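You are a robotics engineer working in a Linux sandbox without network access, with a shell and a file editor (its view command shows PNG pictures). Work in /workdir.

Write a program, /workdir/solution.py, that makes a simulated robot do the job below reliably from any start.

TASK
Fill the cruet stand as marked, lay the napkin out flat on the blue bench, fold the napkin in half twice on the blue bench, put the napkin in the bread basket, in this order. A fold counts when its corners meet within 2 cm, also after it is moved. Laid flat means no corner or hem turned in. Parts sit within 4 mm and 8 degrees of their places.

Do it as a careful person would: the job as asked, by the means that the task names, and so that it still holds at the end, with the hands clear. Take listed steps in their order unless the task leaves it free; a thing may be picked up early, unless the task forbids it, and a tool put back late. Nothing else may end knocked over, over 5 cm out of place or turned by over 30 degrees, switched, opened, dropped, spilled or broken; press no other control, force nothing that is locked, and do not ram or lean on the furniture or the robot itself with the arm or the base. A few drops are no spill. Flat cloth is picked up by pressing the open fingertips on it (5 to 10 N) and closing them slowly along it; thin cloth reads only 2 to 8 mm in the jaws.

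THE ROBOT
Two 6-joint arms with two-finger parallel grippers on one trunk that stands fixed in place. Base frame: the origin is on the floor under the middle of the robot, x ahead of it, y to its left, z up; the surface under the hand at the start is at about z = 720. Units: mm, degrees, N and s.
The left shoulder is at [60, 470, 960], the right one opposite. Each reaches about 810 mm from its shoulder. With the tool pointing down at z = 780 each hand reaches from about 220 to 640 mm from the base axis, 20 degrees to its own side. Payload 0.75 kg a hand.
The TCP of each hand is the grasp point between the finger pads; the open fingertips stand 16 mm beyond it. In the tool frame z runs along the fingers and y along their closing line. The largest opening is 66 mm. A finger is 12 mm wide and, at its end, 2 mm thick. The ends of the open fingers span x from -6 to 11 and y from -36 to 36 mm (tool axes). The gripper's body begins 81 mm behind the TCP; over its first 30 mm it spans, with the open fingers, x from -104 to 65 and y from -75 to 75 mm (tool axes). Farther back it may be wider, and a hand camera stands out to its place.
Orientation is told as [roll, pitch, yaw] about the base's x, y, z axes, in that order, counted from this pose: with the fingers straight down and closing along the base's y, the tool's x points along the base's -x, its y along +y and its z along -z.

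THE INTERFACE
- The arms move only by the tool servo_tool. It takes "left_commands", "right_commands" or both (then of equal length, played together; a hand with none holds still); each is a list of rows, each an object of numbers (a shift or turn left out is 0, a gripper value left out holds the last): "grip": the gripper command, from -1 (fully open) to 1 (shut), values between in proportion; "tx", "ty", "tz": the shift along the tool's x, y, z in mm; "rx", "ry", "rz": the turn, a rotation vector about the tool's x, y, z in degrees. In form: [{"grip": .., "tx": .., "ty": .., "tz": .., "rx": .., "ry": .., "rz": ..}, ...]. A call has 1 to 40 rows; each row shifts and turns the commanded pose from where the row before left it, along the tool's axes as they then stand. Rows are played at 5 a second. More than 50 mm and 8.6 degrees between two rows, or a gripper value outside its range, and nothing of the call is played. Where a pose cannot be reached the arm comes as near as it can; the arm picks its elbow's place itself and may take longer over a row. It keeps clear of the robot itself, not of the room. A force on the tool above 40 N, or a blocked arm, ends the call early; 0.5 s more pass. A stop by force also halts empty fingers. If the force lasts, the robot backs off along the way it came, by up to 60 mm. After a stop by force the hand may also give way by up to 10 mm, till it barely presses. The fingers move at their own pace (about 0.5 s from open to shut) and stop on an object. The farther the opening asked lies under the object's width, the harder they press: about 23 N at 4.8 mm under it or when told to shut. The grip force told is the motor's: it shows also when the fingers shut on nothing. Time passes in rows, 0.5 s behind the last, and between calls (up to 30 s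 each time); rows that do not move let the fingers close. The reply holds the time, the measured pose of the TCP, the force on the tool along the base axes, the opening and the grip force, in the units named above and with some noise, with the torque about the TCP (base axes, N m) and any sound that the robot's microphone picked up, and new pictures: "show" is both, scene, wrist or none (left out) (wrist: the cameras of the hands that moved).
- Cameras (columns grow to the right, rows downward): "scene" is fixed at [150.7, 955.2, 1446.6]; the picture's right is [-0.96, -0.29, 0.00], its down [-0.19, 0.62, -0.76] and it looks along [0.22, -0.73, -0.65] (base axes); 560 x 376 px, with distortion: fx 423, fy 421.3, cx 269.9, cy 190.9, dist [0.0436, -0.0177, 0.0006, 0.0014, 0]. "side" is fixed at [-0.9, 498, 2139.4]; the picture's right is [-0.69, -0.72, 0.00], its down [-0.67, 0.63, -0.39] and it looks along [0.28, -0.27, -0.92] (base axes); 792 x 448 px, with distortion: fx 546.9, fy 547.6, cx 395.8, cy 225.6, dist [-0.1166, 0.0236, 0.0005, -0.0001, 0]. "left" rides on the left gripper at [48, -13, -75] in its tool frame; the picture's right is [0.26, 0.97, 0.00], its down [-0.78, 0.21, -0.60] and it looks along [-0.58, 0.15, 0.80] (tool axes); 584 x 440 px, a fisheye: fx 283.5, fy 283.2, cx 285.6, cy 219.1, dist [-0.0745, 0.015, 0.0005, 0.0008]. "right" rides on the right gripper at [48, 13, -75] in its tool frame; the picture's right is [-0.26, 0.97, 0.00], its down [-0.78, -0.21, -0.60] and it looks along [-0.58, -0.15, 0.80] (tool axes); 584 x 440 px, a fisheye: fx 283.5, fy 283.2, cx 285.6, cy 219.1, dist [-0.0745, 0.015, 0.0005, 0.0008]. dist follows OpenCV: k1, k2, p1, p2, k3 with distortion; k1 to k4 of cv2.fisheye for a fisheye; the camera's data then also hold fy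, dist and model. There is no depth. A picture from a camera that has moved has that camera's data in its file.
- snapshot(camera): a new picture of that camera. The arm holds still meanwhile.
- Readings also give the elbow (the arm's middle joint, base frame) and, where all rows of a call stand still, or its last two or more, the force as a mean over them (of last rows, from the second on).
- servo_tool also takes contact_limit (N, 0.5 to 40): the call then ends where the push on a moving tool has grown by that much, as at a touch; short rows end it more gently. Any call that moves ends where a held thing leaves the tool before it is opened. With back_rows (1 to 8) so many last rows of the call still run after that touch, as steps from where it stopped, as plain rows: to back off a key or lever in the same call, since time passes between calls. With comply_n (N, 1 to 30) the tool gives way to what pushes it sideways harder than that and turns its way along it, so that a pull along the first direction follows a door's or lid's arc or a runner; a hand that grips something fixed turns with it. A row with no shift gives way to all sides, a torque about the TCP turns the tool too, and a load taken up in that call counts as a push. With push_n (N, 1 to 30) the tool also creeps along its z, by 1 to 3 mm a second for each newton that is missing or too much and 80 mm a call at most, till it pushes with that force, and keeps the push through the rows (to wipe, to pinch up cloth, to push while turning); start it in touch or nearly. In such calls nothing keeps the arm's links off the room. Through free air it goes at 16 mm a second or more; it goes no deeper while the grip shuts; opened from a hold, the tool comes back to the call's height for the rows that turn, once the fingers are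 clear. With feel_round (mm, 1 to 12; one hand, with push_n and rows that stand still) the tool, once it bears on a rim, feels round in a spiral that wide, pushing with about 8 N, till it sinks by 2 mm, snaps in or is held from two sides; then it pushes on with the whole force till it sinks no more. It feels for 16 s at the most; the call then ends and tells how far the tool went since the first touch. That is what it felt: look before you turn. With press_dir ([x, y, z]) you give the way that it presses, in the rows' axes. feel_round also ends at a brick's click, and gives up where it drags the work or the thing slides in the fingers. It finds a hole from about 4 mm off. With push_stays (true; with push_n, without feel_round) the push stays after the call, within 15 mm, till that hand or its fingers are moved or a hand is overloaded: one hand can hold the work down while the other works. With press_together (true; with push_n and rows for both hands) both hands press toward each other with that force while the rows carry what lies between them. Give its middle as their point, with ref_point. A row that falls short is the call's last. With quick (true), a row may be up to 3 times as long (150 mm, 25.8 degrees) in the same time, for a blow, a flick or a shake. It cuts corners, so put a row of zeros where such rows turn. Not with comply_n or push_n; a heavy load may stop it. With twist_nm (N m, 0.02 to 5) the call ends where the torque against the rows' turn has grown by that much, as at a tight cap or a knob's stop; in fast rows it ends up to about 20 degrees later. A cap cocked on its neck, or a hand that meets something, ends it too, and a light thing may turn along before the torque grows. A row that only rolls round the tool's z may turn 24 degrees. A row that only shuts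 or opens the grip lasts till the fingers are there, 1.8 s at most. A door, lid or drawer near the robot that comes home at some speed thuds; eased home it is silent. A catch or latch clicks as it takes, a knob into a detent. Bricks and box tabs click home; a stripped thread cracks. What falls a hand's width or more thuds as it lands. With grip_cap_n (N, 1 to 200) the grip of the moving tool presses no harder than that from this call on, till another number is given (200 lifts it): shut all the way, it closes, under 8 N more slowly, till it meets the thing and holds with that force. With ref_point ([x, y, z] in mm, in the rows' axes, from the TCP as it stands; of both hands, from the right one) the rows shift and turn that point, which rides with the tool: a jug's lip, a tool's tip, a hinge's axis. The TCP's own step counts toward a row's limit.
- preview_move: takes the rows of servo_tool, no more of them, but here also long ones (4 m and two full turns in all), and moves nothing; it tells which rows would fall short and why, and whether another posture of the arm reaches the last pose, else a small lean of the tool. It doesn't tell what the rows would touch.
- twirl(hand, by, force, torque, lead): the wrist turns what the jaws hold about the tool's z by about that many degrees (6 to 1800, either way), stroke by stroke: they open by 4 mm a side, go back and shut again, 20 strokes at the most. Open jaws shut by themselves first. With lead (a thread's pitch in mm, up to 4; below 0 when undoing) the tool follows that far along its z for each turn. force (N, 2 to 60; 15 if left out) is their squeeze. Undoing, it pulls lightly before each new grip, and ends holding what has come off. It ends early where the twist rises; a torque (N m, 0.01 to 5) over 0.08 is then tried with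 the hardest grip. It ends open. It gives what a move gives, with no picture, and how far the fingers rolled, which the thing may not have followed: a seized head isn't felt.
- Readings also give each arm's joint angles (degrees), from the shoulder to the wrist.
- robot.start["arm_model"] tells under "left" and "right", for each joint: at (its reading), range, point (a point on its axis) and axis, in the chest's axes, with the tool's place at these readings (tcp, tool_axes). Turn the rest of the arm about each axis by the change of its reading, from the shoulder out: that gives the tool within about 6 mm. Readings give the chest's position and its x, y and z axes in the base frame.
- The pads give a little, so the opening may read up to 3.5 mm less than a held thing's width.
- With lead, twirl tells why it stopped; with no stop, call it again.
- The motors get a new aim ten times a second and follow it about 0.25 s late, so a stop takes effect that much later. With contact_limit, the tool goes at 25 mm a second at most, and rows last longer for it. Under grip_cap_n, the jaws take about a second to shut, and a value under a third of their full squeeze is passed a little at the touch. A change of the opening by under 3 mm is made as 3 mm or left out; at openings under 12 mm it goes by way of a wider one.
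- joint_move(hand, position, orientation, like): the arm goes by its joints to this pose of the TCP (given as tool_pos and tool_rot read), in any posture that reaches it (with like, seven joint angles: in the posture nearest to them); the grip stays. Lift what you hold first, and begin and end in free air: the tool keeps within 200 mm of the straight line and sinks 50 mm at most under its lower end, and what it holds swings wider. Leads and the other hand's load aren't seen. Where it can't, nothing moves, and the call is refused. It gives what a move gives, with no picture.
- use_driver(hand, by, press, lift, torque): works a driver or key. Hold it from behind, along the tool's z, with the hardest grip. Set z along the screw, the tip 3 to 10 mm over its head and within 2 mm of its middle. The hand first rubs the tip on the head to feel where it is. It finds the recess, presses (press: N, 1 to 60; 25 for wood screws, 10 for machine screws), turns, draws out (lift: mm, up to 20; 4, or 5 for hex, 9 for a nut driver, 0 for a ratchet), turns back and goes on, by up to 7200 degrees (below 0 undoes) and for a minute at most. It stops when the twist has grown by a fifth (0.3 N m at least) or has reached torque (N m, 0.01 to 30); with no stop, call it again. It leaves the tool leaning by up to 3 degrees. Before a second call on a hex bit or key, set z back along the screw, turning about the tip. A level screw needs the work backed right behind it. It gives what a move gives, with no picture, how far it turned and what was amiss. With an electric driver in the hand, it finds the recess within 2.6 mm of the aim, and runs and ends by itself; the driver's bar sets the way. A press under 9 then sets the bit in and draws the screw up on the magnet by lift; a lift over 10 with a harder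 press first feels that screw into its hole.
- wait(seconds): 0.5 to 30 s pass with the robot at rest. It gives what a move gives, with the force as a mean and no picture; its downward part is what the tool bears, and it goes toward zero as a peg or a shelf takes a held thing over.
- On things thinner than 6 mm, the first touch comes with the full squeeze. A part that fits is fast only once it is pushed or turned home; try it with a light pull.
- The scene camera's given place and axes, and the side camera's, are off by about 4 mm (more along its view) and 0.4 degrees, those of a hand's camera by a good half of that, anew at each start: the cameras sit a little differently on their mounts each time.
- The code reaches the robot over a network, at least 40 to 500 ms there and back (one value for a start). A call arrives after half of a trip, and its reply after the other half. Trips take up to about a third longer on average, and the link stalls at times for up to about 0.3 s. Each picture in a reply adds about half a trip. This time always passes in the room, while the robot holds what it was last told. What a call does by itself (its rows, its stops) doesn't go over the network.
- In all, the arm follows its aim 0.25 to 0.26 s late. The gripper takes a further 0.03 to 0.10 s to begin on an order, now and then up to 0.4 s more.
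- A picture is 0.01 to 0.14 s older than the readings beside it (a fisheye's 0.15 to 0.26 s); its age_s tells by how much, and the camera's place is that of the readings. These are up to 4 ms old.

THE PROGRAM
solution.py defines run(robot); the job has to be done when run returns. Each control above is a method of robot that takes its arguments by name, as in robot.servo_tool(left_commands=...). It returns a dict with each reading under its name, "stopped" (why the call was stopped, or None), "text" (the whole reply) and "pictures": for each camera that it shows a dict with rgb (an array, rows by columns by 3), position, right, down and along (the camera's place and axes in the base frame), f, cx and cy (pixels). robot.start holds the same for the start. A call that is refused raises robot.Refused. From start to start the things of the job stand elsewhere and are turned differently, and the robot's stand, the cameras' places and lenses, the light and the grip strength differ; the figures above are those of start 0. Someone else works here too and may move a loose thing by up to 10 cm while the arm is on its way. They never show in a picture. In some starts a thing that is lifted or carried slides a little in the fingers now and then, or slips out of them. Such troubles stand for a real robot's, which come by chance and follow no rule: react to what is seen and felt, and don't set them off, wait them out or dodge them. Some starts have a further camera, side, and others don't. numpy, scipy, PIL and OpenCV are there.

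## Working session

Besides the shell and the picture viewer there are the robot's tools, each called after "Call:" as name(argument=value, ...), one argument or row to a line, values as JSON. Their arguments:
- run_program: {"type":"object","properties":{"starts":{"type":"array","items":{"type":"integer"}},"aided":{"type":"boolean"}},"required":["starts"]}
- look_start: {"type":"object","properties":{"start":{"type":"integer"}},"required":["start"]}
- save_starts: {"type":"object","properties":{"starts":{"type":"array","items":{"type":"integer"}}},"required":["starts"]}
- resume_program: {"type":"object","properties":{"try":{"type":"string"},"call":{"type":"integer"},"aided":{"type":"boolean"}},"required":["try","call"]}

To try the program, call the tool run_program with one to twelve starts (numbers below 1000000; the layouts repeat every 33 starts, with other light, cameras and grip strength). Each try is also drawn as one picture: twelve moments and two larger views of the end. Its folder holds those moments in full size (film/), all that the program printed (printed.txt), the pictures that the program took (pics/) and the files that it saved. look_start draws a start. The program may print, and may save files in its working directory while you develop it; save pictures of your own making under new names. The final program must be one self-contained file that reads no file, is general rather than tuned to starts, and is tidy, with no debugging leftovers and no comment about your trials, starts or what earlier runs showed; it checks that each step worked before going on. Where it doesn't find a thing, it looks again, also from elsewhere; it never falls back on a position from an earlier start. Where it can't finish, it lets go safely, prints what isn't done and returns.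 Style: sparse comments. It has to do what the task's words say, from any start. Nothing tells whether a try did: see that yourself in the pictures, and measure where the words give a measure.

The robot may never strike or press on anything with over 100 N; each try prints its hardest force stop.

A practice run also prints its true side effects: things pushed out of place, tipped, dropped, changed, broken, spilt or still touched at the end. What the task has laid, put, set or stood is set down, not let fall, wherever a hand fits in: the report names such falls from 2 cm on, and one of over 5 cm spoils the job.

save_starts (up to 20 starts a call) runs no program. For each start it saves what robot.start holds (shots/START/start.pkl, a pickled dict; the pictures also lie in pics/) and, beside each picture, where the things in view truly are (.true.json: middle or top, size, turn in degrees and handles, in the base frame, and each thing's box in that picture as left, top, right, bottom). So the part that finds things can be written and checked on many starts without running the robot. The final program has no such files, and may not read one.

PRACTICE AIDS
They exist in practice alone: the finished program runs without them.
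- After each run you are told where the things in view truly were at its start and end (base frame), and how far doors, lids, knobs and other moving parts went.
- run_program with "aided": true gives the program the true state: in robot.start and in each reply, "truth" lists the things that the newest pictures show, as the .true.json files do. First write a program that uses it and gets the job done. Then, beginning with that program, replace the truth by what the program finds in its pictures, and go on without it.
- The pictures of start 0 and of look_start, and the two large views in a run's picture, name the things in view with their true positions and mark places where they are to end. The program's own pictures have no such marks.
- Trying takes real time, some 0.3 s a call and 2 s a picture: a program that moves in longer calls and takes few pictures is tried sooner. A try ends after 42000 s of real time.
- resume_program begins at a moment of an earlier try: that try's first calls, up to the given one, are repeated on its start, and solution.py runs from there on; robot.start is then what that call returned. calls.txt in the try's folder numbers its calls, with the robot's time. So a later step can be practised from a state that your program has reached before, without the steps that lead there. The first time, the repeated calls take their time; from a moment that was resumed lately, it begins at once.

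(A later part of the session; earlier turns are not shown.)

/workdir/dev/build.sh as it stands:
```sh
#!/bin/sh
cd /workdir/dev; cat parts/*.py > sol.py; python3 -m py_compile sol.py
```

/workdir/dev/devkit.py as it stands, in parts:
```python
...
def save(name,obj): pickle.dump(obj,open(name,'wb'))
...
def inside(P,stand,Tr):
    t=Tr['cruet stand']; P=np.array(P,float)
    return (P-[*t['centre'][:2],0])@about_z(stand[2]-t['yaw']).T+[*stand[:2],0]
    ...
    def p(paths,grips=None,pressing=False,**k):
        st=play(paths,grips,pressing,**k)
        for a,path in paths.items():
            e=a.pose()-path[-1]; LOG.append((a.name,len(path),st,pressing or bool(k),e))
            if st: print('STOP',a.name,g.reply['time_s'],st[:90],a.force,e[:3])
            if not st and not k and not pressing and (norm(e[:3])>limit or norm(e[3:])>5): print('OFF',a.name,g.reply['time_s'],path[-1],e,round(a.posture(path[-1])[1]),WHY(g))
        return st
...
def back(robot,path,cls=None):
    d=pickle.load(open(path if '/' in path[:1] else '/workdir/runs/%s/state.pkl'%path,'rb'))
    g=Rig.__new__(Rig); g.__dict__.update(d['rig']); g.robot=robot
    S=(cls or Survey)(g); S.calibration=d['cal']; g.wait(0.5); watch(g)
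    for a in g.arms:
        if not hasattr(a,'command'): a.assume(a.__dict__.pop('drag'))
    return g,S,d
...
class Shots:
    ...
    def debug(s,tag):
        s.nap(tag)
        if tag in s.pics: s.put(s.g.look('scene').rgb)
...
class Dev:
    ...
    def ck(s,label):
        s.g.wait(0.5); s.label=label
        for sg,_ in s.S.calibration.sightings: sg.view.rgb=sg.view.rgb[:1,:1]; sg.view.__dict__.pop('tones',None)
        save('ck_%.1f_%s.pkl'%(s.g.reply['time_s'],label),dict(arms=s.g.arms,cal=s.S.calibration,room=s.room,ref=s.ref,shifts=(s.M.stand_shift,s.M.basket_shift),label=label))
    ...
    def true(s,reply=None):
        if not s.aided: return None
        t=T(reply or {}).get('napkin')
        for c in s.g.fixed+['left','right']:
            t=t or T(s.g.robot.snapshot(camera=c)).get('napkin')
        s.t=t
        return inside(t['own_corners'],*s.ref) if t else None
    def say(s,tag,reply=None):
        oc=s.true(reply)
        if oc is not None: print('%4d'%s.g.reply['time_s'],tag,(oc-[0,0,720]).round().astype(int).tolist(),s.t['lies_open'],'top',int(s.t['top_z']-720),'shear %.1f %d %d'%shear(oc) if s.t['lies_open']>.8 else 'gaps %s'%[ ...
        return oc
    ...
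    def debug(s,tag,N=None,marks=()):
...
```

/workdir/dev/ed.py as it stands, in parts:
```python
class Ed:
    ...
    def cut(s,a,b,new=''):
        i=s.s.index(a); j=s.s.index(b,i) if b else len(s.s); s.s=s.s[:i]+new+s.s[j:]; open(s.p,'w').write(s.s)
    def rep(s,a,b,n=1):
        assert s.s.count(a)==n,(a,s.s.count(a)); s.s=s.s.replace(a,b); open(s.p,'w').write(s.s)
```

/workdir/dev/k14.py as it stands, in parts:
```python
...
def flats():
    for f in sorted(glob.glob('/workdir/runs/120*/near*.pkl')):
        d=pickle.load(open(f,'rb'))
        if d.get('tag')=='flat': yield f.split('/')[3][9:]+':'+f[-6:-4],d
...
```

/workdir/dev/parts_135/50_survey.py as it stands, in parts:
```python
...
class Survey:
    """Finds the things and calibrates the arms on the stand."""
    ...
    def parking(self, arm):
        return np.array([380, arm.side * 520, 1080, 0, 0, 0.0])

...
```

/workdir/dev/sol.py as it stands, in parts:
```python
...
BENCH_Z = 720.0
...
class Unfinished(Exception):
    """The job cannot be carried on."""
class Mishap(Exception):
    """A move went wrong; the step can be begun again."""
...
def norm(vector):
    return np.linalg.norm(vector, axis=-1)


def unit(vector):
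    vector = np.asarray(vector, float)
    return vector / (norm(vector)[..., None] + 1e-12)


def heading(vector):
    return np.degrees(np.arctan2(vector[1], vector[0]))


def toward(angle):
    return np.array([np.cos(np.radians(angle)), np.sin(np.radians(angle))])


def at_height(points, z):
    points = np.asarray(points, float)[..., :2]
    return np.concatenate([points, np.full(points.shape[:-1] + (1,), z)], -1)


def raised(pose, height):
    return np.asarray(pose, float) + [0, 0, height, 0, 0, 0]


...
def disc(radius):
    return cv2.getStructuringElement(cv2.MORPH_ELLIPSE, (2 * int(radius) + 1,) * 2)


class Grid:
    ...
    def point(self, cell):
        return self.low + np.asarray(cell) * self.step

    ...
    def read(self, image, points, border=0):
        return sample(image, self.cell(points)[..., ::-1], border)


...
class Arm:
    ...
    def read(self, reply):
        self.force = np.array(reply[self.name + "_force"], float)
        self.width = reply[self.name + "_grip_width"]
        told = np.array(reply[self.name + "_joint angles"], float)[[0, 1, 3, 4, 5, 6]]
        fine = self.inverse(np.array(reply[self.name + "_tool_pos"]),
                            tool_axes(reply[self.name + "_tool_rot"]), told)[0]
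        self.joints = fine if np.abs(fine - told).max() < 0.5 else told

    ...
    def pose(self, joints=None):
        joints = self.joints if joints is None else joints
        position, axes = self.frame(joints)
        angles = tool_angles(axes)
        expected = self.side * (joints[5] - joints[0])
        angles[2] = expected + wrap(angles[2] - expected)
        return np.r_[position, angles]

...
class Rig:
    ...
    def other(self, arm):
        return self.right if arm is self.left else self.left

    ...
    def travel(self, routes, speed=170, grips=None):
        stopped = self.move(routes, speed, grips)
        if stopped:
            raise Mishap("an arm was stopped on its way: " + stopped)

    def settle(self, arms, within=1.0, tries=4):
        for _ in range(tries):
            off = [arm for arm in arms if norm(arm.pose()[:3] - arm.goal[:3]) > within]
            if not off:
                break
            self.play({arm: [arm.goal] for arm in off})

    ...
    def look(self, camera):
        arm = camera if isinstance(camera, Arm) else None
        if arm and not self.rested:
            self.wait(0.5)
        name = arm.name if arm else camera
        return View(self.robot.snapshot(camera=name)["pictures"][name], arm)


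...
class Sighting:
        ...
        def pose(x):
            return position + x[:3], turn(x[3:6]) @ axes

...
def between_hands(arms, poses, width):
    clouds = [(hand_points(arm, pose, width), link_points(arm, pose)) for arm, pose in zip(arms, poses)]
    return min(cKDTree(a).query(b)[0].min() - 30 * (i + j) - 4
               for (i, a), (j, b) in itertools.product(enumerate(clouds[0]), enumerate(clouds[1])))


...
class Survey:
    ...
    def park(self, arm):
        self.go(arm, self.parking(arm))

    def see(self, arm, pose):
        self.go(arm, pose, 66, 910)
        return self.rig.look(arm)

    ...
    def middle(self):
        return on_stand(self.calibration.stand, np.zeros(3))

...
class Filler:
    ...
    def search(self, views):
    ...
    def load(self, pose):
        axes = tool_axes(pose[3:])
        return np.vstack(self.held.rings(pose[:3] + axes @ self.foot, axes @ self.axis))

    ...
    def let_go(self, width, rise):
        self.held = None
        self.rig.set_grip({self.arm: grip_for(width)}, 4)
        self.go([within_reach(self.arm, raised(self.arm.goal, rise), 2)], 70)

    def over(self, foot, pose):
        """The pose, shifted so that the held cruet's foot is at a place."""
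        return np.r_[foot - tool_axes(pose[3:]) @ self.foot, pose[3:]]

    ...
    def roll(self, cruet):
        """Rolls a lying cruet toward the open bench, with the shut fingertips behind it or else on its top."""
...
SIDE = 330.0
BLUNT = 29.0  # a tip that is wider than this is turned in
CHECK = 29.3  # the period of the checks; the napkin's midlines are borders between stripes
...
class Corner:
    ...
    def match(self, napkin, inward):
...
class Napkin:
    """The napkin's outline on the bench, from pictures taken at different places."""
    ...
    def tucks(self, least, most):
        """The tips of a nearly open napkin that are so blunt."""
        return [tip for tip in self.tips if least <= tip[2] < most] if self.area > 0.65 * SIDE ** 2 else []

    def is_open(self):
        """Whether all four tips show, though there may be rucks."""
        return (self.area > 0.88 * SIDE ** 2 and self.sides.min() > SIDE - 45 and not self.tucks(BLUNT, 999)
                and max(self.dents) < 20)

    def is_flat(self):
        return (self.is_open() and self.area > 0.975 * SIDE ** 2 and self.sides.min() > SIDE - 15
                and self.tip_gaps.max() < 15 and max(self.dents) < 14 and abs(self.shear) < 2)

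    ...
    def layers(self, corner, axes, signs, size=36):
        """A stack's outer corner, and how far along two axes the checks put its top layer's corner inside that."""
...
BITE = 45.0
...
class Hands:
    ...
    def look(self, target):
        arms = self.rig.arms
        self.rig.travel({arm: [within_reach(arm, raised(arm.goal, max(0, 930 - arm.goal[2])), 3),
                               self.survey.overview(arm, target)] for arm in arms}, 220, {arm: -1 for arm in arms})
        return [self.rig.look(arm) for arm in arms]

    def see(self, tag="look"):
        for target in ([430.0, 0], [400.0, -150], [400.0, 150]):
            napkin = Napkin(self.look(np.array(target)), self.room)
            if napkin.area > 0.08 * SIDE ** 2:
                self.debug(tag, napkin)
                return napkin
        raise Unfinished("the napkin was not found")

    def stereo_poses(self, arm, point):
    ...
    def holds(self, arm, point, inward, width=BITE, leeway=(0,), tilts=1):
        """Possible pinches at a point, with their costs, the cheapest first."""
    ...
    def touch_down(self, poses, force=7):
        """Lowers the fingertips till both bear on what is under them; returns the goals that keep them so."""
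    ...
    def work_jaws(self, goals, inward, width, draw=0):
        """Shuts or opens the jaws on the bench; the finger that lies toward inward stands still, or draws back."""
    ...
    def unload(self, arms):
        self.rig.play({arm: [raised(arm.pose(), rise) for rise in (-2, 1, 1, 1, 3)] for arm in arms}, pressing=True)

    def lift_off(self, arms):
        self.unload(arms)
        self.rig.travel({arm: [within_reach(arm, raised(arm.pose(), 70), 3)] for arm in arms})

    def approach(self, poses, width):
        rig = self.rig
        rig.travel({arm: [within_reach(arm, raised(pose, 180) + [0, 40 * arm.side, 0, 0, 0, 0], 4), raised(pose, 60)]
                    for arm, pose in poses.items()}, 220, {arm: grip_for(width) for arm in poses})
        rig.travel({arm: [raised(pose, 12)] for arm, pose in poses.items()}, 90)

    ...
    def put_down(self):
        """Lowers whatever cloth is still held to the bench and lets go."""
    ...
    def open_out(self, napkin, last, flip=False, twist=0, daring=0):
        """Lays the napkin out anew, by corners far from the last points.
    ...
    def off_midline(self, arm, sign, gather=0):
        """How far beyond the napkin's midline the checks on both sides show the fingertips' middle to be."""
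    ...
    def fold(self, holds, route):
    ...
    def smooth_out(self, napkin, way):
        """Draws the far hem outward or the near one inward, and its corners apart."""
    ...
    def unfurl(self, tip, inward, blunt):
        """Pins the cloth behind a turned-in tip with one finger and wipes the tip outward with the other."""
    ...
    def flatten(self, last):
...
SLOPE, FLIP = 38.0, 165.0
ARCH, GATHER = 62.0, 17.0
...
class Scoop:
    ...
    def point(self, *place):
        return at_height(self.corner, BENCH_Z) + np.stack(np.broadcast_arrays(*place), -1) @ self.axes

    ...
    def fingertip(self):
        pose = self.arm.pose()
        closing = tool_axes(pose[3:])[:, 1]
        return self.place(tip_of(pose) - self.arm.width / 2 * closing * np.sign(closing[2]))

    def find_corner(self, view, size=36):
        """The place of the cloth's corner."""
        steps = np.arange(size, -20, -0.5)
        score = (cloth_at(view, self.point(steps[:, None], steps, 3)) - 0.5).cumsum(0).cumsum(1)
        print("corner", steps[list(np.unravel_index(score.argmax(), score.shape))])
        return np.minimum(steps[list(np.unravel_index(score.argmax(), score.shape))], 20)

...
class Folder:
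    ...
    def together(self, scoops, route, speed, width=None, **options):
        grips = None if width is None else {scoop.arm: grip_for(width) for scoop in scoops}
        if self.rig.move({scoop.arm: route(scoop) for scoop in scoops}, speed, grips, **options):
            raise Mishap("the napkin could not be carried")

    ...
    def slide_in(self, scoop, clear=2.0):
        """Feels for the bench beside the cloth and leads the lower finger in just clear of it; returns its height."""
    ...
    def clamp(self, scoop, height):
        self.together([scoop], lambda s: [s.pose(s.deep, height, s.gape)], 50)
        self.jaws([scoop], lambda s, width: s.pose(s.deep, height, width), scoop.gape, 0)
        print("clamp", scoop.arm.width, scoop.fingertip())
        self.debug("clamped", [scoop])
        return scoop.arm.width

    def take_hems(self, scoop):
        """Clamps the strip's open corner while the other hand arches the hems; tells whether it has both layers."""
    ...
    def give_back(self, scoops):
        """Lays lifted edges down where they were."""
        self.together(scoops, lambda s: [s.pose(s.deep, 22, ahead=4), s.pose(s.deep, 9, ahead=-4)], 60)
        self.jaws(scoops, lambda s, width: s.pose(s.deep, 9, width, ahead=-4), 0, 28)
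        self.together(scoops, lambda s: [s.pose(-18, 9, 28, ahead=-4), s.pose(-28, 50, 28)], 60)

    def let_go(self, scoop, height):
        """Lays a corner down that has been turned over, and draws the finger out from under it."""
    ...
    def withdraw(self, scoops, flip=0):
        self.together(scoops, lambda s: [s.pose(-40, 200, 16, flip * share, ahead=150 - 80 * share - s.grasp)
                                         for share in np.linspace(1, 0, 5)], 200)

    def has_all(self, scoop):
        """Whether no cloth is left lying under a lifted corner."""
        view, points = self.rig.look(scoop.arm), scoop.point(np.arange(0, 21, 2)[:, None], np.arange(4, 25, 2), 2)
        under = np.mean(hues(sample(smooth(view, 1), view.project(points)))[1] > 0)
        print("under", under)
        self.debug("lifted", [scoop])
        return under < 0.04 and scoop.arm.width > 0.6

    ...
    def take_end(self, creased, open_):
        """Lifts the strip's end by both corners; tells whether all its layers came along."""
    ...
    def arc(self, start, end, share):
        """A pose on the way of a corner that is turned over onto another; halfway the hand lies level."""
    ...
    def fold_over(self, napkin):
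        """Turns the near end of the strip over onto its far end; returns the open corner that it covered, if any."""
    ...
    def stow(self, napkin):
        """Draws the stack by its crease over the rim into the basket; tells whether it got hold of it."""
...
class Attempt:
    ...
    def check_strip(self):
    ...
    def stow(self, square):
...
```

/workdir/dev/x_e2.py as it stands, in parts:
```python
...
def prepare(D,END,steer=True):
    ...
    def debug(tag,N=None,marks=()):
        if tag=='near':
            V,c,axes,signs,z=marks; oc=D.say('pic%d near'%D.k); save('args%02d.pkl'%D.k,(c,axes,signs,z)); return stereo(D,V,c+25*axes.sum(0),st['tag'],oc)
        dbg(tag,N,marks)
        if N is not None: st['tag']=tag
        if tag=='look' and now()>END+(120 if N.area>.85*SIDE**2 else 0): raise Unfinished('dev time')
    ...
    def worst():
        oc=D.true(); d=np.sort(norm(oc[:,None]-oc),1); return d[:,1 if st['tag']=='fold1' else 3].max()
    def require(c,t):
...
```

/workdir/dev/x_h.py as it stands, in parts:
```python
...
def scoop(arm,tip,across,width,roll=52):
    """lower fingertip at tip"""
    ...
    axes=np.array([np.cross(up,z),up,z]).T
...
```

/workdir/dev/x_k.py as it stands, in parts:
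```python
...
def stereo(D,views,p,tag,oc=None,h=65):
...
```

```bash
cd /workdir/dev; sed -n 1,140p parts_120/75_scoop.py | grep -n -v '^$' | sed -n '3,8p;18,100p' | cut -c1-170; grep -A16 "def stow" parts_120/75_scoop.py | cut -c1-150
```

```text
6:GAPE = 40.0
7:DEEP, FROM_END = 24.0, 32.0
8:ENTRY = [(-14, 3), (-12, 1), (-6, 0.5), (0, 0.5), (6, 0.5), (12, 0.5), (18, 1), (DEEP, 4)]  # inward and up
9:OVER_RIM = [(35, 85, 45), (-25, 92, 45), (-70, 82, 45), (-110, 62, 45), (-160, 40, 48)]  # before the rim, up, slope
10:LIFTED, LANDED = (55, DEEP, 68), (29, 19, 10)
13:def sloped(arm, tip, way, slope, flip=0, width=0):
26:        self.inward = across * np.sign(across @ (middle - corner))
27:        self.way = heading(self.inward - self.skew * self.along)
29:    def point(self, along, inside, height):
30:        return at_height(self.corner + along * self.along + inside * self.inward, BENCH_Z + height)
32:    def pose(self, along, inside, height, width=0, flip=0, slope=SLOPE):
33:        return sloped(self.arm, self.point(along, inside, height), self.way, slope, flip, width)
35:    def biting(self, along, inside, height):
36:        return sloped(self.arm, self.point(along, inside, height), heading(self.inward), 54, -90)
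38:    def hem(self, view, places):
39:        """How high the cloth's lower edge appears at places along this side."""
40:        heights = np.arange(-14, 26, 0.5)
41:        points = self.point(0, 2, 0) + places[:, None, None] * np.r_[self.along, 0] + heights[:, None] * UP
42:        rgb = sample(smooth(view, 0.8), view.project(points))
43:        warm = hues(rgb)[1]
44:        middle = (np.median(warm[:, :6]) + np.percentile(warm[:, -12:][warm[:, -12:] > np.median(warm[:, :6]) + 0.06], 15)) / 2
45:        cloth = rgb[..., 0] - rgb[..., 2] > middle * (rgb[..., 0] + rgb[..., 2]) + 6
46:        cloth = ndimage.binary_opening(cloth, np.ones((1, 3)))
47:        return np.where(cloth.any(1), heights[cloth.argmax(1)], np.nan)
49:    def tunnel(self, view, nominal):
50:        """The place along this side where a finger finds the most room under the cloth, and that room."""
51:        places = np.arange(nominal - 55, nominal + 56.0)
52:        edge = self.hem(view, places)
53:        known = np.flatnonzero(~np.isnan(edge))
54:        if len(known) < 60:
55:            return nominal, 0
56:        first = known[0] + np.argmin(edge[known[0]:known[0] + 12]) if known[0] or edge[0] > 15 else 0
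57:        edge = ndimage.median_filter(np.interp(places, places[known], edge[known]), 3)[first:]
58:        rise = edge - ndimage.grey_opening(edge, 61, mode="nearest")
59:        room = ndimage.minimum_filter1d(rise, 11, mode="constant")
60:        best = np.argmax(room - 0.08 * np.abs(places[first:] - nominal))
61:        return places[first + best], room[best]
63:    def height(self):
64:        pose = self.arm.pose()
65:        return tip_of(pose)[2] - self.arm.width / 2 * abs(tool_axes(pose[3:])[2, 1]) - BENCH_Z
68:class Folder:
69:    def __init__(self, hands):
70:        self.hands, self.rig, self.survey, self.room = hands, hands.rig, hands.survey, hands.room
72:    def together(self, scoops, route, speed, width=None, **options):
73:        grips = None if width is None else {scoop.arm: grip_for(width) for scoop in scoops}
74:        if self.rig.move({scoop.arm: route(scoop) for scoop in scoops}, speed, grips, **options):
75:            raise Mishap("the napkin could not be carried")
77:    def jaws(self, scoops, pose, first, last):
78:        """Opens or shuts the jaws while the lower finger stays."""
79:        widths = np.r_[np.linspace(first, last, int(abs(last - first) / 7) + 2)[1:], last]
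80:        self.rig.play({scoop.arm: [pose(scoop, width) for width in widths] for scoop in scoops},
81:                      {scoop.arm: [grip_for(width) for width in widths] for scoop in scoops})
83:    def hump(self, scoop):
84:        """Raises a hump near the corner by friction; returns where a finger can get under both layers, or None."""
85:        rig, arm = self.rig, scoop.arm
86:        along, nominal, first, last = 37, 43, 46, 18
87:        self.together([scoop], lambda s: [s.biting(along, -17, 207) + [20, 0, 0, 0, 0, 0]], 220, first)
88:        for _ in range(2):
89:            self.together([scoop], lambda s: [s.biting(along, 0, 60), s.biting(along, 23, 45)], 160, first)
90:            self.together([scoop], lambda s: [s.biting(along, 23, 19)], 90)
91:            self.hands.bite({arm: scoop.biting(along, 23, 7)}, {arm: scoop.along}, last, 12)
92:            self.debug("bitten")
93:            self.together([scoop], lambda s: [raised(arm.goal, 3)], 40)
94:            rig.set_grip({arm: grip_for(last + 22)}, 4)
95:            self.together([scoop], lambda s: [raised(arm.goal, 35)], 120)
96:            self.together([scoop], lambda s: [s.biting(nominal, -25, 40), s.biting(nominal, -25, 16)], 120, 66)
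97:            view = rig.look(arm)
98:            place, room = scoop.tunnel(view, nominal)
99:            self.debug("tunnel", [scoop])  # dev
100:            print("tunnel", place, room, scoop.hem(view, np.arange(nominal - 36, nominal + 37, 6.0)))  # dev
101:            self.together([scoop], lambda s: [s.biting(nominal, -25, 60)], 120, GAPE)
102:            if room > 4 and abs(place - nominal) < 20:
103:                return place
104:        return None
106:    def feel_bench(self, places):
107:        """Sets the lower fingers down beside the cloth; returns the heights at which they touch."""
108:        self.together(places, lambda s: [s.pose(places[s], -14, height, GAPE) for height in (20, 5)], 120, GAPE)
109:        self.rig.settle([scoop.arm for scoop in places], 1.5, 3)
110:        self.together(places, lambda s: [s.pose(places[s], -14, -4, GAPE)], 20, pressing=True)
111:        return {scoop: scoop.height() for scoop in places}
113:    def slide_in(self, places):
114:        """Leads the lower fingers under the cloth, just clear of the bench."""
115:        floors = self.feel_bench(places)
116:        for inside, height in ENTRY:
117:            pose = lambda s: s.pose(places[s] - s.skew * (inside + 14) / 2, inside, floors[s] + height, GAPE)
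118:            self.together(places, lambda s: [pose(s)], 40, pressing=True)
120:    def clamp(self, scoops, along):
121:        self.together(scoops, lambda s: [s.pose(along, DEEP, 16, GAPE)], 50)
122:        self.rig.settle([scoop.arm for scoop in scoops], 2, 2)
    def stow(self, napkin):
        """Draws the stack by its crease over the rim into the basket; tells whether it got hold of it."""
        arm, basket = self.rig.right, self.room.basket
        _, _, near, far = napkin.upright
        crease, middle = Scoop(arm, near, far - near, napkin.middle, 0), norm(far - near) / 2
        self.together([crease], lambda s: [s.pose(middle, -14, 200, GAPE)], 200, GAPE)
        self.slide_in({crease: middle})
        self.clamp([crease], middle)
        if arm.width < 1.7:
            self.give_back([crease], middle)
            return False
        rim = Scoop(arm, basket[:2] + BASKET_HALF * toward(basket[2] + 90), toward(basket[2]), napkin.middle, 0)
        route = [crease.pose(middle, DEEP, 45)] + [rim.pose(0, *step[:2], slope=step[2]) for step in OVER_RIM]
        self.together([rim], lambda s: route + [s.pose(0, -186, 24, slope=58)], 70)
        self.debug("laid")  # dev
        self.jaws([rim], lambda s, width: s.pose(0, -186, 22, width, slope=62), 0, 18)
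        self.together([rim], lambda s: [s.pose(0, *step, 18, slope=72) for step in ((-200, 28), (-210, 45), (-210, 100))], 50)
```

```bash
cd /workdir/dev; cat > e1.py <<'EOF'
from ed import Ed
e=Ed('60')
e.rep('''        self.sights = list(zip(reds, shown))
        mask = (masks.any(0) & (masks | ~shown).all(0)).astype(np.uint8)
        mask = cv2.morphologyEx(cv2.morphologyEx(mask, cv2.MORPH_CLOSE, disc(2)), cv2.MORPH_OPEN, disc(2))
''','''        self.sights, self.masks, self.eyes = list(zip(reds, shown)), masks, np.array([view.position for view in views])
        mask = cleaned(masks.any(0) & (masks | ~shown).all(0), 2)
''')
e.rep('''def cloth_in(view''','''def cleaned(mask, radius):
    closed = cv2.morphologyEx(mask.astype(np.uint8), cv2.MORPH_CLOSE, disc(2))
    return cv2.morphologyEx(closed, cv2.MORPH_OPEN, disc(radius))


def cloth_in(view''')
e.rep('''    def end_widths(self):''','''    def drawn_in(self, tip, axes):
        """How far a tip falls short of the point where its hems meet."""
        outline = (self.outline - tip) @ axes
        hems = [np.median(np.r_[outline[(np.abs(outline[:, 1 - k] - 50) < 20) & (outline[:, k] < 20), k], 0])
                for k in (0, 1)]
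        return ((outline - hems) @ toward(45)).min()

    def rise(self, tip, axes):
        """How high a tip stands, by how its outline shifts against the checks between two pictures."""
        local, ways = (self.grid.points - tip) @ axes, toward(np.linspace(10, 80, 5))
        inner, near = (np.abs(local - 45).max(-1) < 30) & self.masks.all(0), np.abs(local - 15).max(-1) < 45
        if inner.sum() < 900:
            return 0
        waves = [(red[inner] - red[inner].mean()) @ np.exp(2j * np.pi * local[inner] / CHECK) for red, _ in self.sights]
        first, second = ((local[near & (cleaned(mask, 1) > 0)] @ ways).min(0) for mask in self.masks)
        shifts = second - first - CHECK / (2 * np.pi) * np.angle(waves[1] / waves[0]) @ ways
        slopes = np.diff((tip - self.eyes[:, :2]) / (self.eyes[:, 2:] - BENCH_Z), axis=0)[0] @ axes @ ways
        height = shifts @ slopes / (slopes @ slopes)
        return height if height < 20 else 0  # more is glare on the bench

    def curl(self, tip, inward):
        axes = toward(heading(inward) + np.array([-45, 45]))
        return max(self.drawn_in(tip, axes), 1.6 * self.rise(tip, axes))

    def end_widths(self):''')
e=Ed('70')
e.cut('    def inspect(self, napkin','    def level_pitches','''    def see_near(self, arm, point, z=BENCH_Z + 3):
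        first, second = self.stereo_poses(arm, point)
        view = self.survey.see(arm, first)
        self.rig.travel({arm: [second]}, 220)
        near = Napkin([view, self.rig.look(arm)], self.room, z)
        self.debug("near", None, (near.views, point))
        if not near.area:
            raise Mishap("the napkin's corner was not found")
        return near

    def inspect(self, napkin, index, signs, z=BENCH_Z + 4):
        """Looks from near at a corner of the folded napkin; returns it, and how far the top layer stands back."""
        corner, after, _, before = np.roll(napkin.upright, -index, 0)
        axes = unit(np.array([after, before]) - corner)
        self.debug("args", None, (corner, axes, signs, z))
        return self.see_near(self.rig.right, corner + 14 * axes.sum(0), z).layers(corner, axes, signs)

    def curled_tip(self, napkin, last, most):
        """A tip of the open napkin that is more curled than that, if there is one."""
        for arm in self.rig.arms:
            own = sorted(napkin.tips, key=lambda tip: -arm.side * tip[0][1])[:2]
            for tip, inward, _ in sorted(own, key=lambda tip: -sum(norm(tip[0] - point) for point in last)):
                curl = self.see_near(arm, tip + 20 * inward).curl(tip, inward)
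                print("curl", tip, round(curl, 1))
                if curl > most:
                    return tip
            self.survey.park(arm)
        return None

''')
e.rep('''        self.unload(poses)
        print("pinch", [arm.width for arm in poses])
        return np.array([-2 * self.off_midline(arm, sign, 30) for arm in poses])
''','''        self.unload(poses)
        print("pinch", [arm.width for arm in poses])
        overhangs = np.array([-2 * self.off_midline(arm, sign, 30) for arm in poses])
        print("overhangs", overhangs)
        if np.abs(overhangs).max() > 8 or not all(0.6 < arm.width < 6 for arm in poses):
            self.work_jaws(self.touch_down(poses, 4), both_ways, 66)
            self.lift_off(poses)
            raise Mishap("the napkin's midline was not caught")
        return overhangs
''')
e.rep('''        poses = {hold.arm: hold.pose(hold.point) for hold in holds}
        self.approach(poses, holds[0].width)
''','''        poses = {hold.arm: hold.pose(hold.point) for hold in holds}
        both_ways = dict.fromkeys(poses, np.zeros(2))
        self.approach(poses, holds[0].width)
''')
e.rep('''        self.work_jaws(goals, {arm: np.zeros(2) for arm in poses}, 0)
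''','''        self.work_jaws(goals, both_ways, 0)
''')
e.rep('''        print("overhangs", overhangs)
        self.fold(*plan)''','''        self.fold(*plan)''')
e.cut('    def flatten(self','    def halve','''    def flatten(self, last):
        way, strokes, wiped, areas, misses, most_curl = 1, 0, [], [], 0, itertools.count(CURL, 1.5)
        for _ in range(80):
            napkin = self.see()
            try:
                if napkin.is_flat():
                    most = next(most_curl)
                    curled = self.curled_tip(napkin, last, most) if most < 20 else None
                    if curled is None:
                        return napkin
                    last, strokes = [tip for tip, _, _ in napkin.tips if abs(tip[0] - curled[0]) > SIDE / 2], 3
                fresh = [tuck for tuck in napkin.tucks(26, 85) if all(norm(tuck[0] - point) > 60 for point in wiped)]
                wiped += [point for point, _, _ in fresh]
                if [tuck for tuck in fresh if self.unfurl(*tuck)]:
                    continue
                if napkin.is_open() and strokes < 3:
                    way = -way if strokes else np.sign(last[0][0] - napkin.middle[0]) if last else 1
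                    strokes += 1
                    if self.smooth_out(napkin, way) or self.smooth_out(napkin, way := -way):
                        continue
                under = [point for point, _, _ in napkin.tucks(BLUNT, 62) if napkin.area > 0.93 * SIDE ** 2]
                areas.append(napkin.area / SIDE ** 2)
                stuck = len(areas) > 2 and areas[-1] < min(0.7, areas[-3] + 0.1)
                self.width = (BITE, 66, 56)[misses % 3]
                last = self.open_out(napkin, under or last, bool(under), stuck * self.chance.choice((90, -90)),
                                     0.3 * stuck + 0.3 * (misses // 2))
                strokes, wiped, misses, areas = 0, [], 0, [] if stuck else areas
            except Mishap:
                self.put_down()
                misses, areas = misses + 1, areas[:-1]
        raise Unfinished("the napkin could not be laid flat")

''')
e.rep('''RIDGE_FORCE = 10
''','''RIDGE_FORCE = 10
CURL = 9.0  # a tip that stands up more than this gets tucked in by the first fold
''')
e=Ed('75')
e.rep('''    def slide_in(self, scoop, clear=2.0):''','''    def slide_in(self, scoop, clear=2.0, level_till=6):''')
e.rep("max(inside - 6, 0) / 10","max(inside - level_till, 0) / 10")
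e.rep('''    def take_hems(self, scoop):''','''    def take_hems(self, scoop, aside):''')
e.rep("scoop.point(ARCH / 2 + 17, *place)","scoop.point(48 + aside, *place)")
e.rep('''        floor = self.slide_in(scoop, 0.5)
        hands.work_jaws({other: other.goal}, {other: 1.2 * scoop.along}, ARCH)
        scoop.grasp = 28
        self.together([scoop], lambda s: [s.pose(s.deep, floor + 3, s.gape, ahead=-3)], 30)
        self.debug("slid", [scoop])
        hands.unload([other])
        rig.travel({other: [over(46, 18), over(95, 75)]}, 100)
        self.clamp(scoop, floor + 3)
''','''        floor = self.slide_in(scoop, 0.5) if room > 2.5 else None
        hands.work_jaws({other: other.goal}, {other: 1.2 * scoop.along}, ARCH)
        scoop.grasp = 28
        place = (-28, 50) if floor is None else (scoop.deep, floor + 3)
        self.together([scoop], lambda s: [s.pose(*place, s.gape, ahead=-3)], 30)
        self.debug("slid", [scoop])
        hands.unload([other])
        rig.travel({other: [over(46, 18), over(95, 75)]}, 100)
        if floor is None:
            return False
        self.clamp(scoop, floor + 3)
''')
e.rep('''        return self.has_all(scoop)
''','''        return self.has_all(scoop) or self.give_back([scoop])
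''')
e.rep('''    def take_end(self, creased, open_):''','''    def take_end(self, creased, open_, aside):''')
e.rep('''        if not self.take_hems(open_):
            self.give_back([open_])
            return False''','''        if not self.take_hems(open_, aside):
            return False''')
e.rep('''        drawn.deep += lag
''','''        drawn.deep += lag + 3
''')
e.rep('''        self.together([scoop], lambda s: [over(s.deep, height, 0)], 60)
        self.rig.settle([scoop.arm], 1.5, 3)
''','''        self.together([scoop], lambda s: [over(s.deep, height, 0)], 60, pressing=not last)
        self.rig.settle([scoop.arm], 1.5, 3 * last)
''')
e.rep("def let_go(self, scoop, height):","def let_go(self, scoop, height, last):")
e.rep("def fold_over(self, napkin):","def fold_over(self, napkin, aside):")
e.rep("self.take_end(creased, open_):","self.take_end(creased, open_, aside):")
e.cut("        self.together(ends, lambda s: [self.arc(s","        self.withdraw(list(ends.values()), FLIP)",'''        span = lambda scoops: np.subtract(*(s.point(s.grasp, s.deep, 0)[:2] for s in scoops)) @ open_.inward
        ends[creased].deep += span(ends.values()) - span(ends)
        print("left", ends[creased].deep)
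        self.together(ends, lambda s: [self.arc(s, ends[s], share / 12) for share in range(3, 13)], 110, pressing=True)
        self.debug("over", ends.values())
        for end in ends.values():
            end.corner = end.corner + end.find_corner(rig.look(end.arm))[0] * end.along
        self.together(ends.values(), lambda s: [s.pose(s.deep, 26, 0, FLIP, SLOPE + 5)], 60, pressing=True)
        print("tips", [(end.fingertip() - [end.grasp, end.deep, 26]).round(1) for end in ends.values()])
        self.let_go(ends[creased], 22, False)
        self.let_go(ends[open_], 12, True)
''')
e.rep("def stow(self, napkin):","def stow(self, napkin, aside, thickness):")
e.rep("crease.grasp, rim.grasp = norm(far - near) / 2, 0","crease.grasp, rim.grasp = norm(far - near) / 2 + aside, aside")
e.rep('''        self.slide_in(crease)
        if self.clamp(crease, 16) < 1.7:''','''        self.slide_in(crease, 0, 16)
        if self.clamp(crease, 16) < thickness:''')
e=Ed('80')
e.rep('''        for _ in range(4):
            covered = self.folder.fold_over(self.check_strip())''','''        for aside in (0, 8, -5, 13):
            covered = self.folder.fold_over(self.check_strip(), aside)''')
e.rep("np.maximum(-covered.place(at_height(self.tip, BENCH_Z))[1::-1], 0)","np.maximum(-covered.place(at_height(self.tip, BENCH_Z))[1::-1] - [CREEP, 0], 0)")
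e.rep('''ATTEMPTS = 20
''','''ATTEMPTS = 20
CREEP = 3.0  # how far the strip's resting end is drawn aside by the second fold
''')
e.rep('''        for _ in range(3):
            square = self.hands.see("turned")''','''        for aside, thickness in ((0, 2.35), (12, 2.35), (-12, 2.35), (6, 1.7), (-6, 1.7)):
            square = self.hands.see("turned")''')
e.rep("self.folder.stow(square):","self.folder.stow(square, aside, thickness):")
EOF
python3 e1.py; cat ed.py; ./build.sh; grep -n -B2 -A40 "^class Dev" devkit.py | cut -c1-260
```

```text
class Ed:
    def __init__(s,name):
        import glob; s.p=glob.glob('/workdir/dev/parts/%s*.py'%name)[0]; s.s=open(s.p).read()
    def cut(s,a,b,new=''):
        i=s.s.index(a); j=s.s.index(b,i) if b else len(s.s); s.s=s.s[:i]+new+s.s[j:]; open(s.p,'w').write(s.s)
    def rep(s,a,b,n=1):
        assert s.s.count(a)==n,(a,s.s.count(a)); s.s=s.s.replace(a,b); open(s.p,'w').write(s.s)
141-
142-import glob,os
143:class Dev:
144-    """builds the job's objects, fresh or from the checkpoint that matches robot.start"""
145-    def __init__(s,robot,old=None):
146-        s.J=J=Job(robot); s.g=g=J.rig; watch(g); s.S=J.survey; s.room=s.S.room; s.M,s.F,s.H,s.K=J.mover,J.filler,J.hands,J.folder; s.K.debug=s.scooping; s.limit=99
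147-        s.k=0; s.log=[]; s.label='start'; s.ref=None; s.F.debug=lambda *a:None; s.H.debug=s.debug; s.pics=(); s.aided='truth' in robot.start
148-        t=robot.start['time_s']
149-        if old:
150-            d=pickle.load(open('/workdir/runs/%s/state.pkl'%old,'rb')); s.restore(dict(arms=d['rig']['arms'],cal=d['cal'],room=d['room'],ref=(d['room'].stand,d['T0']),shifts=(np.zeros(2),np.zeros(2)),label='filled'))
151-        elif t>1:
152-            for f in sorted(glob.glob('/workdir/runs/*/ck_%.1f_*.pkl'%t)):
153-                d=pickle.load(open(f,'rb'))
154-                if np.abs(d['arms'][0].joints-g.left.joints).max()+np.abs(d['arms'][1].joints-g.right.joints).max()<0.5: s.restore(d); break
155-            else: raise SystemExit('no checkpoint')
156-    def restore(s,d):
157-        C=s.S.calibration; C.places=d['cal'].places; C.sightings=d['cal'].sightings
158-        for a,b in zip(s.g.arms,d['arms']): a.__dict__.update(b.__dict__)
159-        for sg,_ in C.sightings: sg.view.arm=getattr(s.g,sg.view.arm.name)
160-        by={c.name:c for c in CRUETS}; r=d['room']
161-        s.room.ledge,s.room.basket,s.room.loose,s.room.seated=r.ledge,r.basket,{by[c.name]:f for c,f in r.loose.items()},[by[c.name] for c in r.seated]
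162-        s.M.stand_shift,s.M.basket_shift=d['shifts']; s.ref=d['ref']; s.label=d['label']; s.g.wait(0.5)
163-    def ck(s,label):
164-        s.g.wait(0.5); s.label=label
165-        for sg,_ in s.S.calibration.sightings: sg.view.rgb=sg.view.rgb[:1,:1]; sg.view.__dict__.pop('tones',None)
166-        save('ck_%.1f_%s.pkl'%(s.g.reply['time_s'],label),dict(arms=s.g.arms,cal=s.S.calibration,room=s.room,ref=s.ref,shifts=(s.M.stand_shift,s.M.basket_shift),label=label))
167-    def mark(s):
168-        if s.aided: s.ref=(s.room.stand.copy(),tru(s.g))
169-    def true(s,reply=None):
170-        if not s.aided: return None
171-        t=T(reply or {}).get('napkin')
172-        for c in s.g.fixed+['left','right']:
173-            t=t or T(s.g.robot.snapshot(camera=c)).get('napkin')
174-        s.t=t
175-        return inside(t['own_corners'],*s.ref) if t else None
176-    def say(s,tag,reply=None):
177-        oc=s.true(reply)
178-        if oc is not None: print('%4d'%s.g.reply['time_s'],tag,(oc-[0,0,720]).round().astype(int).tolist(),s.t['lies_open'],'top',int(s.t['top_z']-720),'shear %.1f %d %d'%shear(oc) if s.t['lies_open']>.8 else 'gaps %s'%[int(norm(oc[i]-oc[j])) for i in rang
179-        return oc
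180-    def put(s,im,tag=''):
181-        im=np.ascontiguousarray(im); cv2.putText(im,'%d %s'%(s.k,tag),(40,34),0,.8,(255,255,0),2); png('top%02d.png'%s.k,im); s.k+=1
182-    def debug(s,tag,N=None,marks=()):
183-        if N is not None:
```

```bash
cd /workdir/dev; cat > e2.py <<'EOF'
from ed import Ed
e=Ed('75')
e.rep('''        return self.has_all(scoop) or self.give_back([scoop])
''','''        if self.has_all(scoop):
            return True
        self.give_back([scoop])
        return False
''')
s=open('x_e2.py').read()
s=s.replace('''        if tag=='near':
            V,c,axes,signs,z=marks; oc=D.say('pic%d near'%D.k); save('args%02d.pkl'%D.k,(c,axes,signs,z)); return stereo(D,V,c+25*axes.sum(0),st['tag'],oc)
''','''        if tag=='args': return save('args%02d.pkl'%D.k,marks)
        if tag=='near':
            print('pic%d near'%D.k); return stereo(D,*marks,st['tag'],st.get('oc'))
''').replace("if N is not None: st['tag']=tag","if N is not None: st['tag']=tag; st['oc']=inside(D.t['own_corners'],*D.ref) if D.aided and D.t else None")
s=s.replace("oc=D.true(); d=","oc=st['oc']; d=")
open('x_e2.py','w').write(s)
EOF
python3 e2.py; ./build.sh; sed -n 182,200p devkit.py | cut -c1-240; cat > k18.py <<'EOF'
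from k14 import *
import time
rows=[]; rng=np.random.default_rng(0); t=time.time()
for name,d in flats():
    oc=d['oc']; k=np.argmin(norm(oc[:,:2]-d['p'])); c=oc[k]; mid=oc[:,:2].mean(0)
    short=330-norm(oc[[k-1,(k+1)%4]]-c)
    N=Napkin(d['views'],d['room'])
    rows.append((c[2]-720,short.min(),N.curl(c[:2]+rng.normal(0,3,2)+3*unit(mid-c[:2]),toward(heading(mid-c[:2])+rng.normal(0,1.5)))))
rows.sort(key=lambda r:-r[0]); print(' | '.join('z%d s%d %.0f'%r for r in rows if r[0]>11 or r[2]>8), (time.time()-t)/len(rows))
EOF
python3 k18.py; cat ../solution.py; nproc
```

```text
    def debug(s,tag,N=None,marks=()):
        if N is not None:
            oc=s.say('pic%d %s'%(s.k,tag)); c=np.array([430,0]) if tag[0]=='l' else N.middle.round(); h=260 if tag[0]=='l' else 195 if tag=='fold1' else 130; s.put(cv2.resize(draw(N,oc,c-h,c+h,marks,view=-1,plain=tag[0]!='l'),(520,520)),tag
            vs=[copy.copy(v) for v in N.views]
            for v in vs: v.__dict__.pop('tones',None); v.arm=copy.copy(v.arm)
            save('look%02d.pkl'%(s.k-1),dict(views=vs,oc=oc,room=s.room,t=getattr(s,'t',None))); s.ck('%s.%d'%(tag,s.k-1))
            print("   seen %.3f" % (N.area / SIDE ** 2), N.sides.round(), "%.1f" % N.shear if N.area > 0.85 * SIDE ** 2 else "", N.tip_gaps.round(), np.round(N.dents), [int(t[2]) for t in N.tips], N.end_widths().round() if tag=='fold1' else
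            s.limit-=1
            if s.limit<=0 and tag=='look': raise Unfinished('dev limit')
        elif tag in s.pics:
            s.say(tag); p=tip_of(s.g.right.pose()); p[2]=(p[2]+720)/2
            for c in s.cams:
                v=s.g.look(c); r=int(200*v.focal[0]/norm(p-v.position)); m=np.clip(v.project(p),r,np.array(v.rgb.shape[1::-1])-r).astype(int)
                s.put(cv2.resize(v.rgb[m[1]-r:m[1]+r,m[0]-r:m[0]+r],(520,520),interpolation=cv2.INTER_CUBIC),tag)
        elif tag in s.says: s.say(tag)
    says=(); zooms=False; cams=('scene',)
    def scooping(s,tag,scoops=()):
        for c in scoops if s.zooms else ():
            v=s.g.look(c.arm); w=copy.copy(v); w.arm=copy.copy(v.arm); k=copy.copy(c); k.arm=w.arm; save('scoop%02d.pkl'%s.k,(tag,w,k)); r=130 if tag=='tunnel' else 150; m=np.clip(v.project(c.point(45,0,5)),r,[584-r,440-r]).astype(int); v.r
z24 s12 23 | z24 s11 13 | z24 s9 14 | z23 s12 23 | z23 s7 26 | z23 s7 26 | z23 s8 25 | z22 s17 26 | z22 s6 25 | z22 s6 26 | z21 s10 24 | z16 s6 14 | z15 s15 12 | z14 s4 12 | z14 s11 8 | z13 s3 11 | z12 s10 6 | z12 s1 8 | z11 s11 9 | z10 s2 10 | z10 s0 9 | z10 s4 12 | z9 s2 9 | z9 s1 8 | z9 s11 10 | z9 s14 9 | z8 s2 18 | z8 s4 11 | z1 s11 24 | z1 s20 9 | z1 s15 13 0.3419900331646204
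import sys; sys.path.insert(0,'/workdir/dev')
from x_e2 import run
2
```

```bash
cd /workdir/dev; cat > k19.py <<'EOF'
from devkit import *
import re
for d in sorted(glob.glob('/workdir/runs/135_*')):
    L=[l for l in open(d+'/out.txt') if re.match(r' *\d+ pic\d+ look',l) and float(re.search(r'\]\] ([\d.]+)',l)[1])>.94]
    for l in L[:2]:
        k=int(re.search(r'pic(\d+)',l)[1]); ck=pickle.load(open(glob.glob(d+'/ck_*_look.%d.pkl'%k)[0],'rb')); lk=pickle.load(open(d+'/look%02d.pkl'%k,'rb'))
        g=Rig.__new__(Rig); g.arms=ck['arms']; g.left,g.right=g.arms; S=Survey(g); S.room=ck['room']; H=Hands(g,S); N=Napkin(lk['views'],S.room); out=[]
        for arm in g.arms:
            o=g.other(arm); op=o.goal if arm is g.left else S.parking(o)
            for tip,inward,_ in sorted(N.tips,key=lambda t:-arm.side*t[0][1])[:2]:
                try: P=H.stereo_poses(arm,tip+20*inward); out.append('%s %s z%d gap %d'%(arm.name[0],tip.round(),P[0][2]-720,min(between_hands((arm,o),(q,op),66) for p in P for q in (p,raised(p,max(0,910-p[2]))))))
                except Mishap: out.append('NONE')
        print(d[-2:],k,N.is_flat(),out)
EOF
python3 k19.py; grep -n -A8 "def overview" parts/50_survey.py
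```

```text
35 3 True ['l [321. 175.] z119 gap 94', 'l [645. 168.] z119 gap 203', 'r [ 636. -164.] z119 gap 498', 'r [ 310. -147.] z119 gap 404']
35 24 False ['l [634. 173.] z119 gap 200', 'l [330. 168.] z119 gap 95', 'r [ 626. -159.] z119 gap 491', 'r [ 307. -143.] z119 gap 400']
38 3 False ['l [633. 177.] z119 gap 202', 'l [319. 150.] z119 gap 74', 'r [ 633. -154.] z119 gap 489', 'r [ 309. -153.] z119 gap 409']
38 4 True ['l [632. 176.] z119 gap 201', 'l [316. 153.] z119 gap 73', 'r [ 632. -155.] z119 gap 489', 'r [ 308. -153.] z119 gap 409']
41 6 True ['l [309. 179.] z119 gap 91', 'l [639. 173.] z119 gap 203', 'r [ 609. -155.] z119 gap 485', 'r [ 298. -134.] z119 gap 392']
44 6 False ['l [541. 208.] z120 gap 181', 'l [247. 150.] z168 gap 85', 'r [ 282. -157.] z113 gap 390', 'r [ 581. -108.] z119 gap 442']
44 7 False ['l [541. 209.] z120 gap 181', 'l [240. 146.] z168 gap 86', 'r [ 282. -156.] z113 gap 389', 'r [ 581. -108.] z119 gap 443']
46 4 False ['l [256. 164.] z168 gap 87', 'l [581. 147.] z119 gap 156', 'r [ 558. -173.] z120 gap 482', 'r [ 243. -171.] z168 gap 443']
46 5 False ['l [256. 164.] z168 gap 87', 'l [581. 147.] z119 gap 156', 'r [ 556. -173.] z120 gap 481', 'r [ 243. -171.] z168 gap 443']
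60 4 True ['l [235. 177.] z168 gap 110', 'l [562. 167.] z120 gap 161', 'r [ 560. -153.] z120 gap 465', 'r [ 238. -149.] z168 gap 419']
60 25 False ['l [632. 165.] z113 gap 191', 'l [316. 112.] z119 gap 48', 'r [ 342. -209.] z119 gap 464', 'r [ 648. -155.] z141 gap 495']
102:    def overview(self, arm, target):
103-        line = target[:2] - arm.shoulder[:2]
104-        radius = np.clip(norm(line) - 200, 220, 510)
105-        wrist = arm.shoulder + np.r_[radius * unit(line), min(330, np.sqrt(580 ** 2 - radius ** 2))]
106-        return aimed(arm, wrist, at_height(arm.shoulder[:2] + max(norm(line) - 50, radius + 30) * unit(line), BENCH_Z), 0)
107-
108-    def sweep(self, shift=0):
109-        """Pictures of the bench around the stand."""
110-        left, views = self.rig.left, []
```

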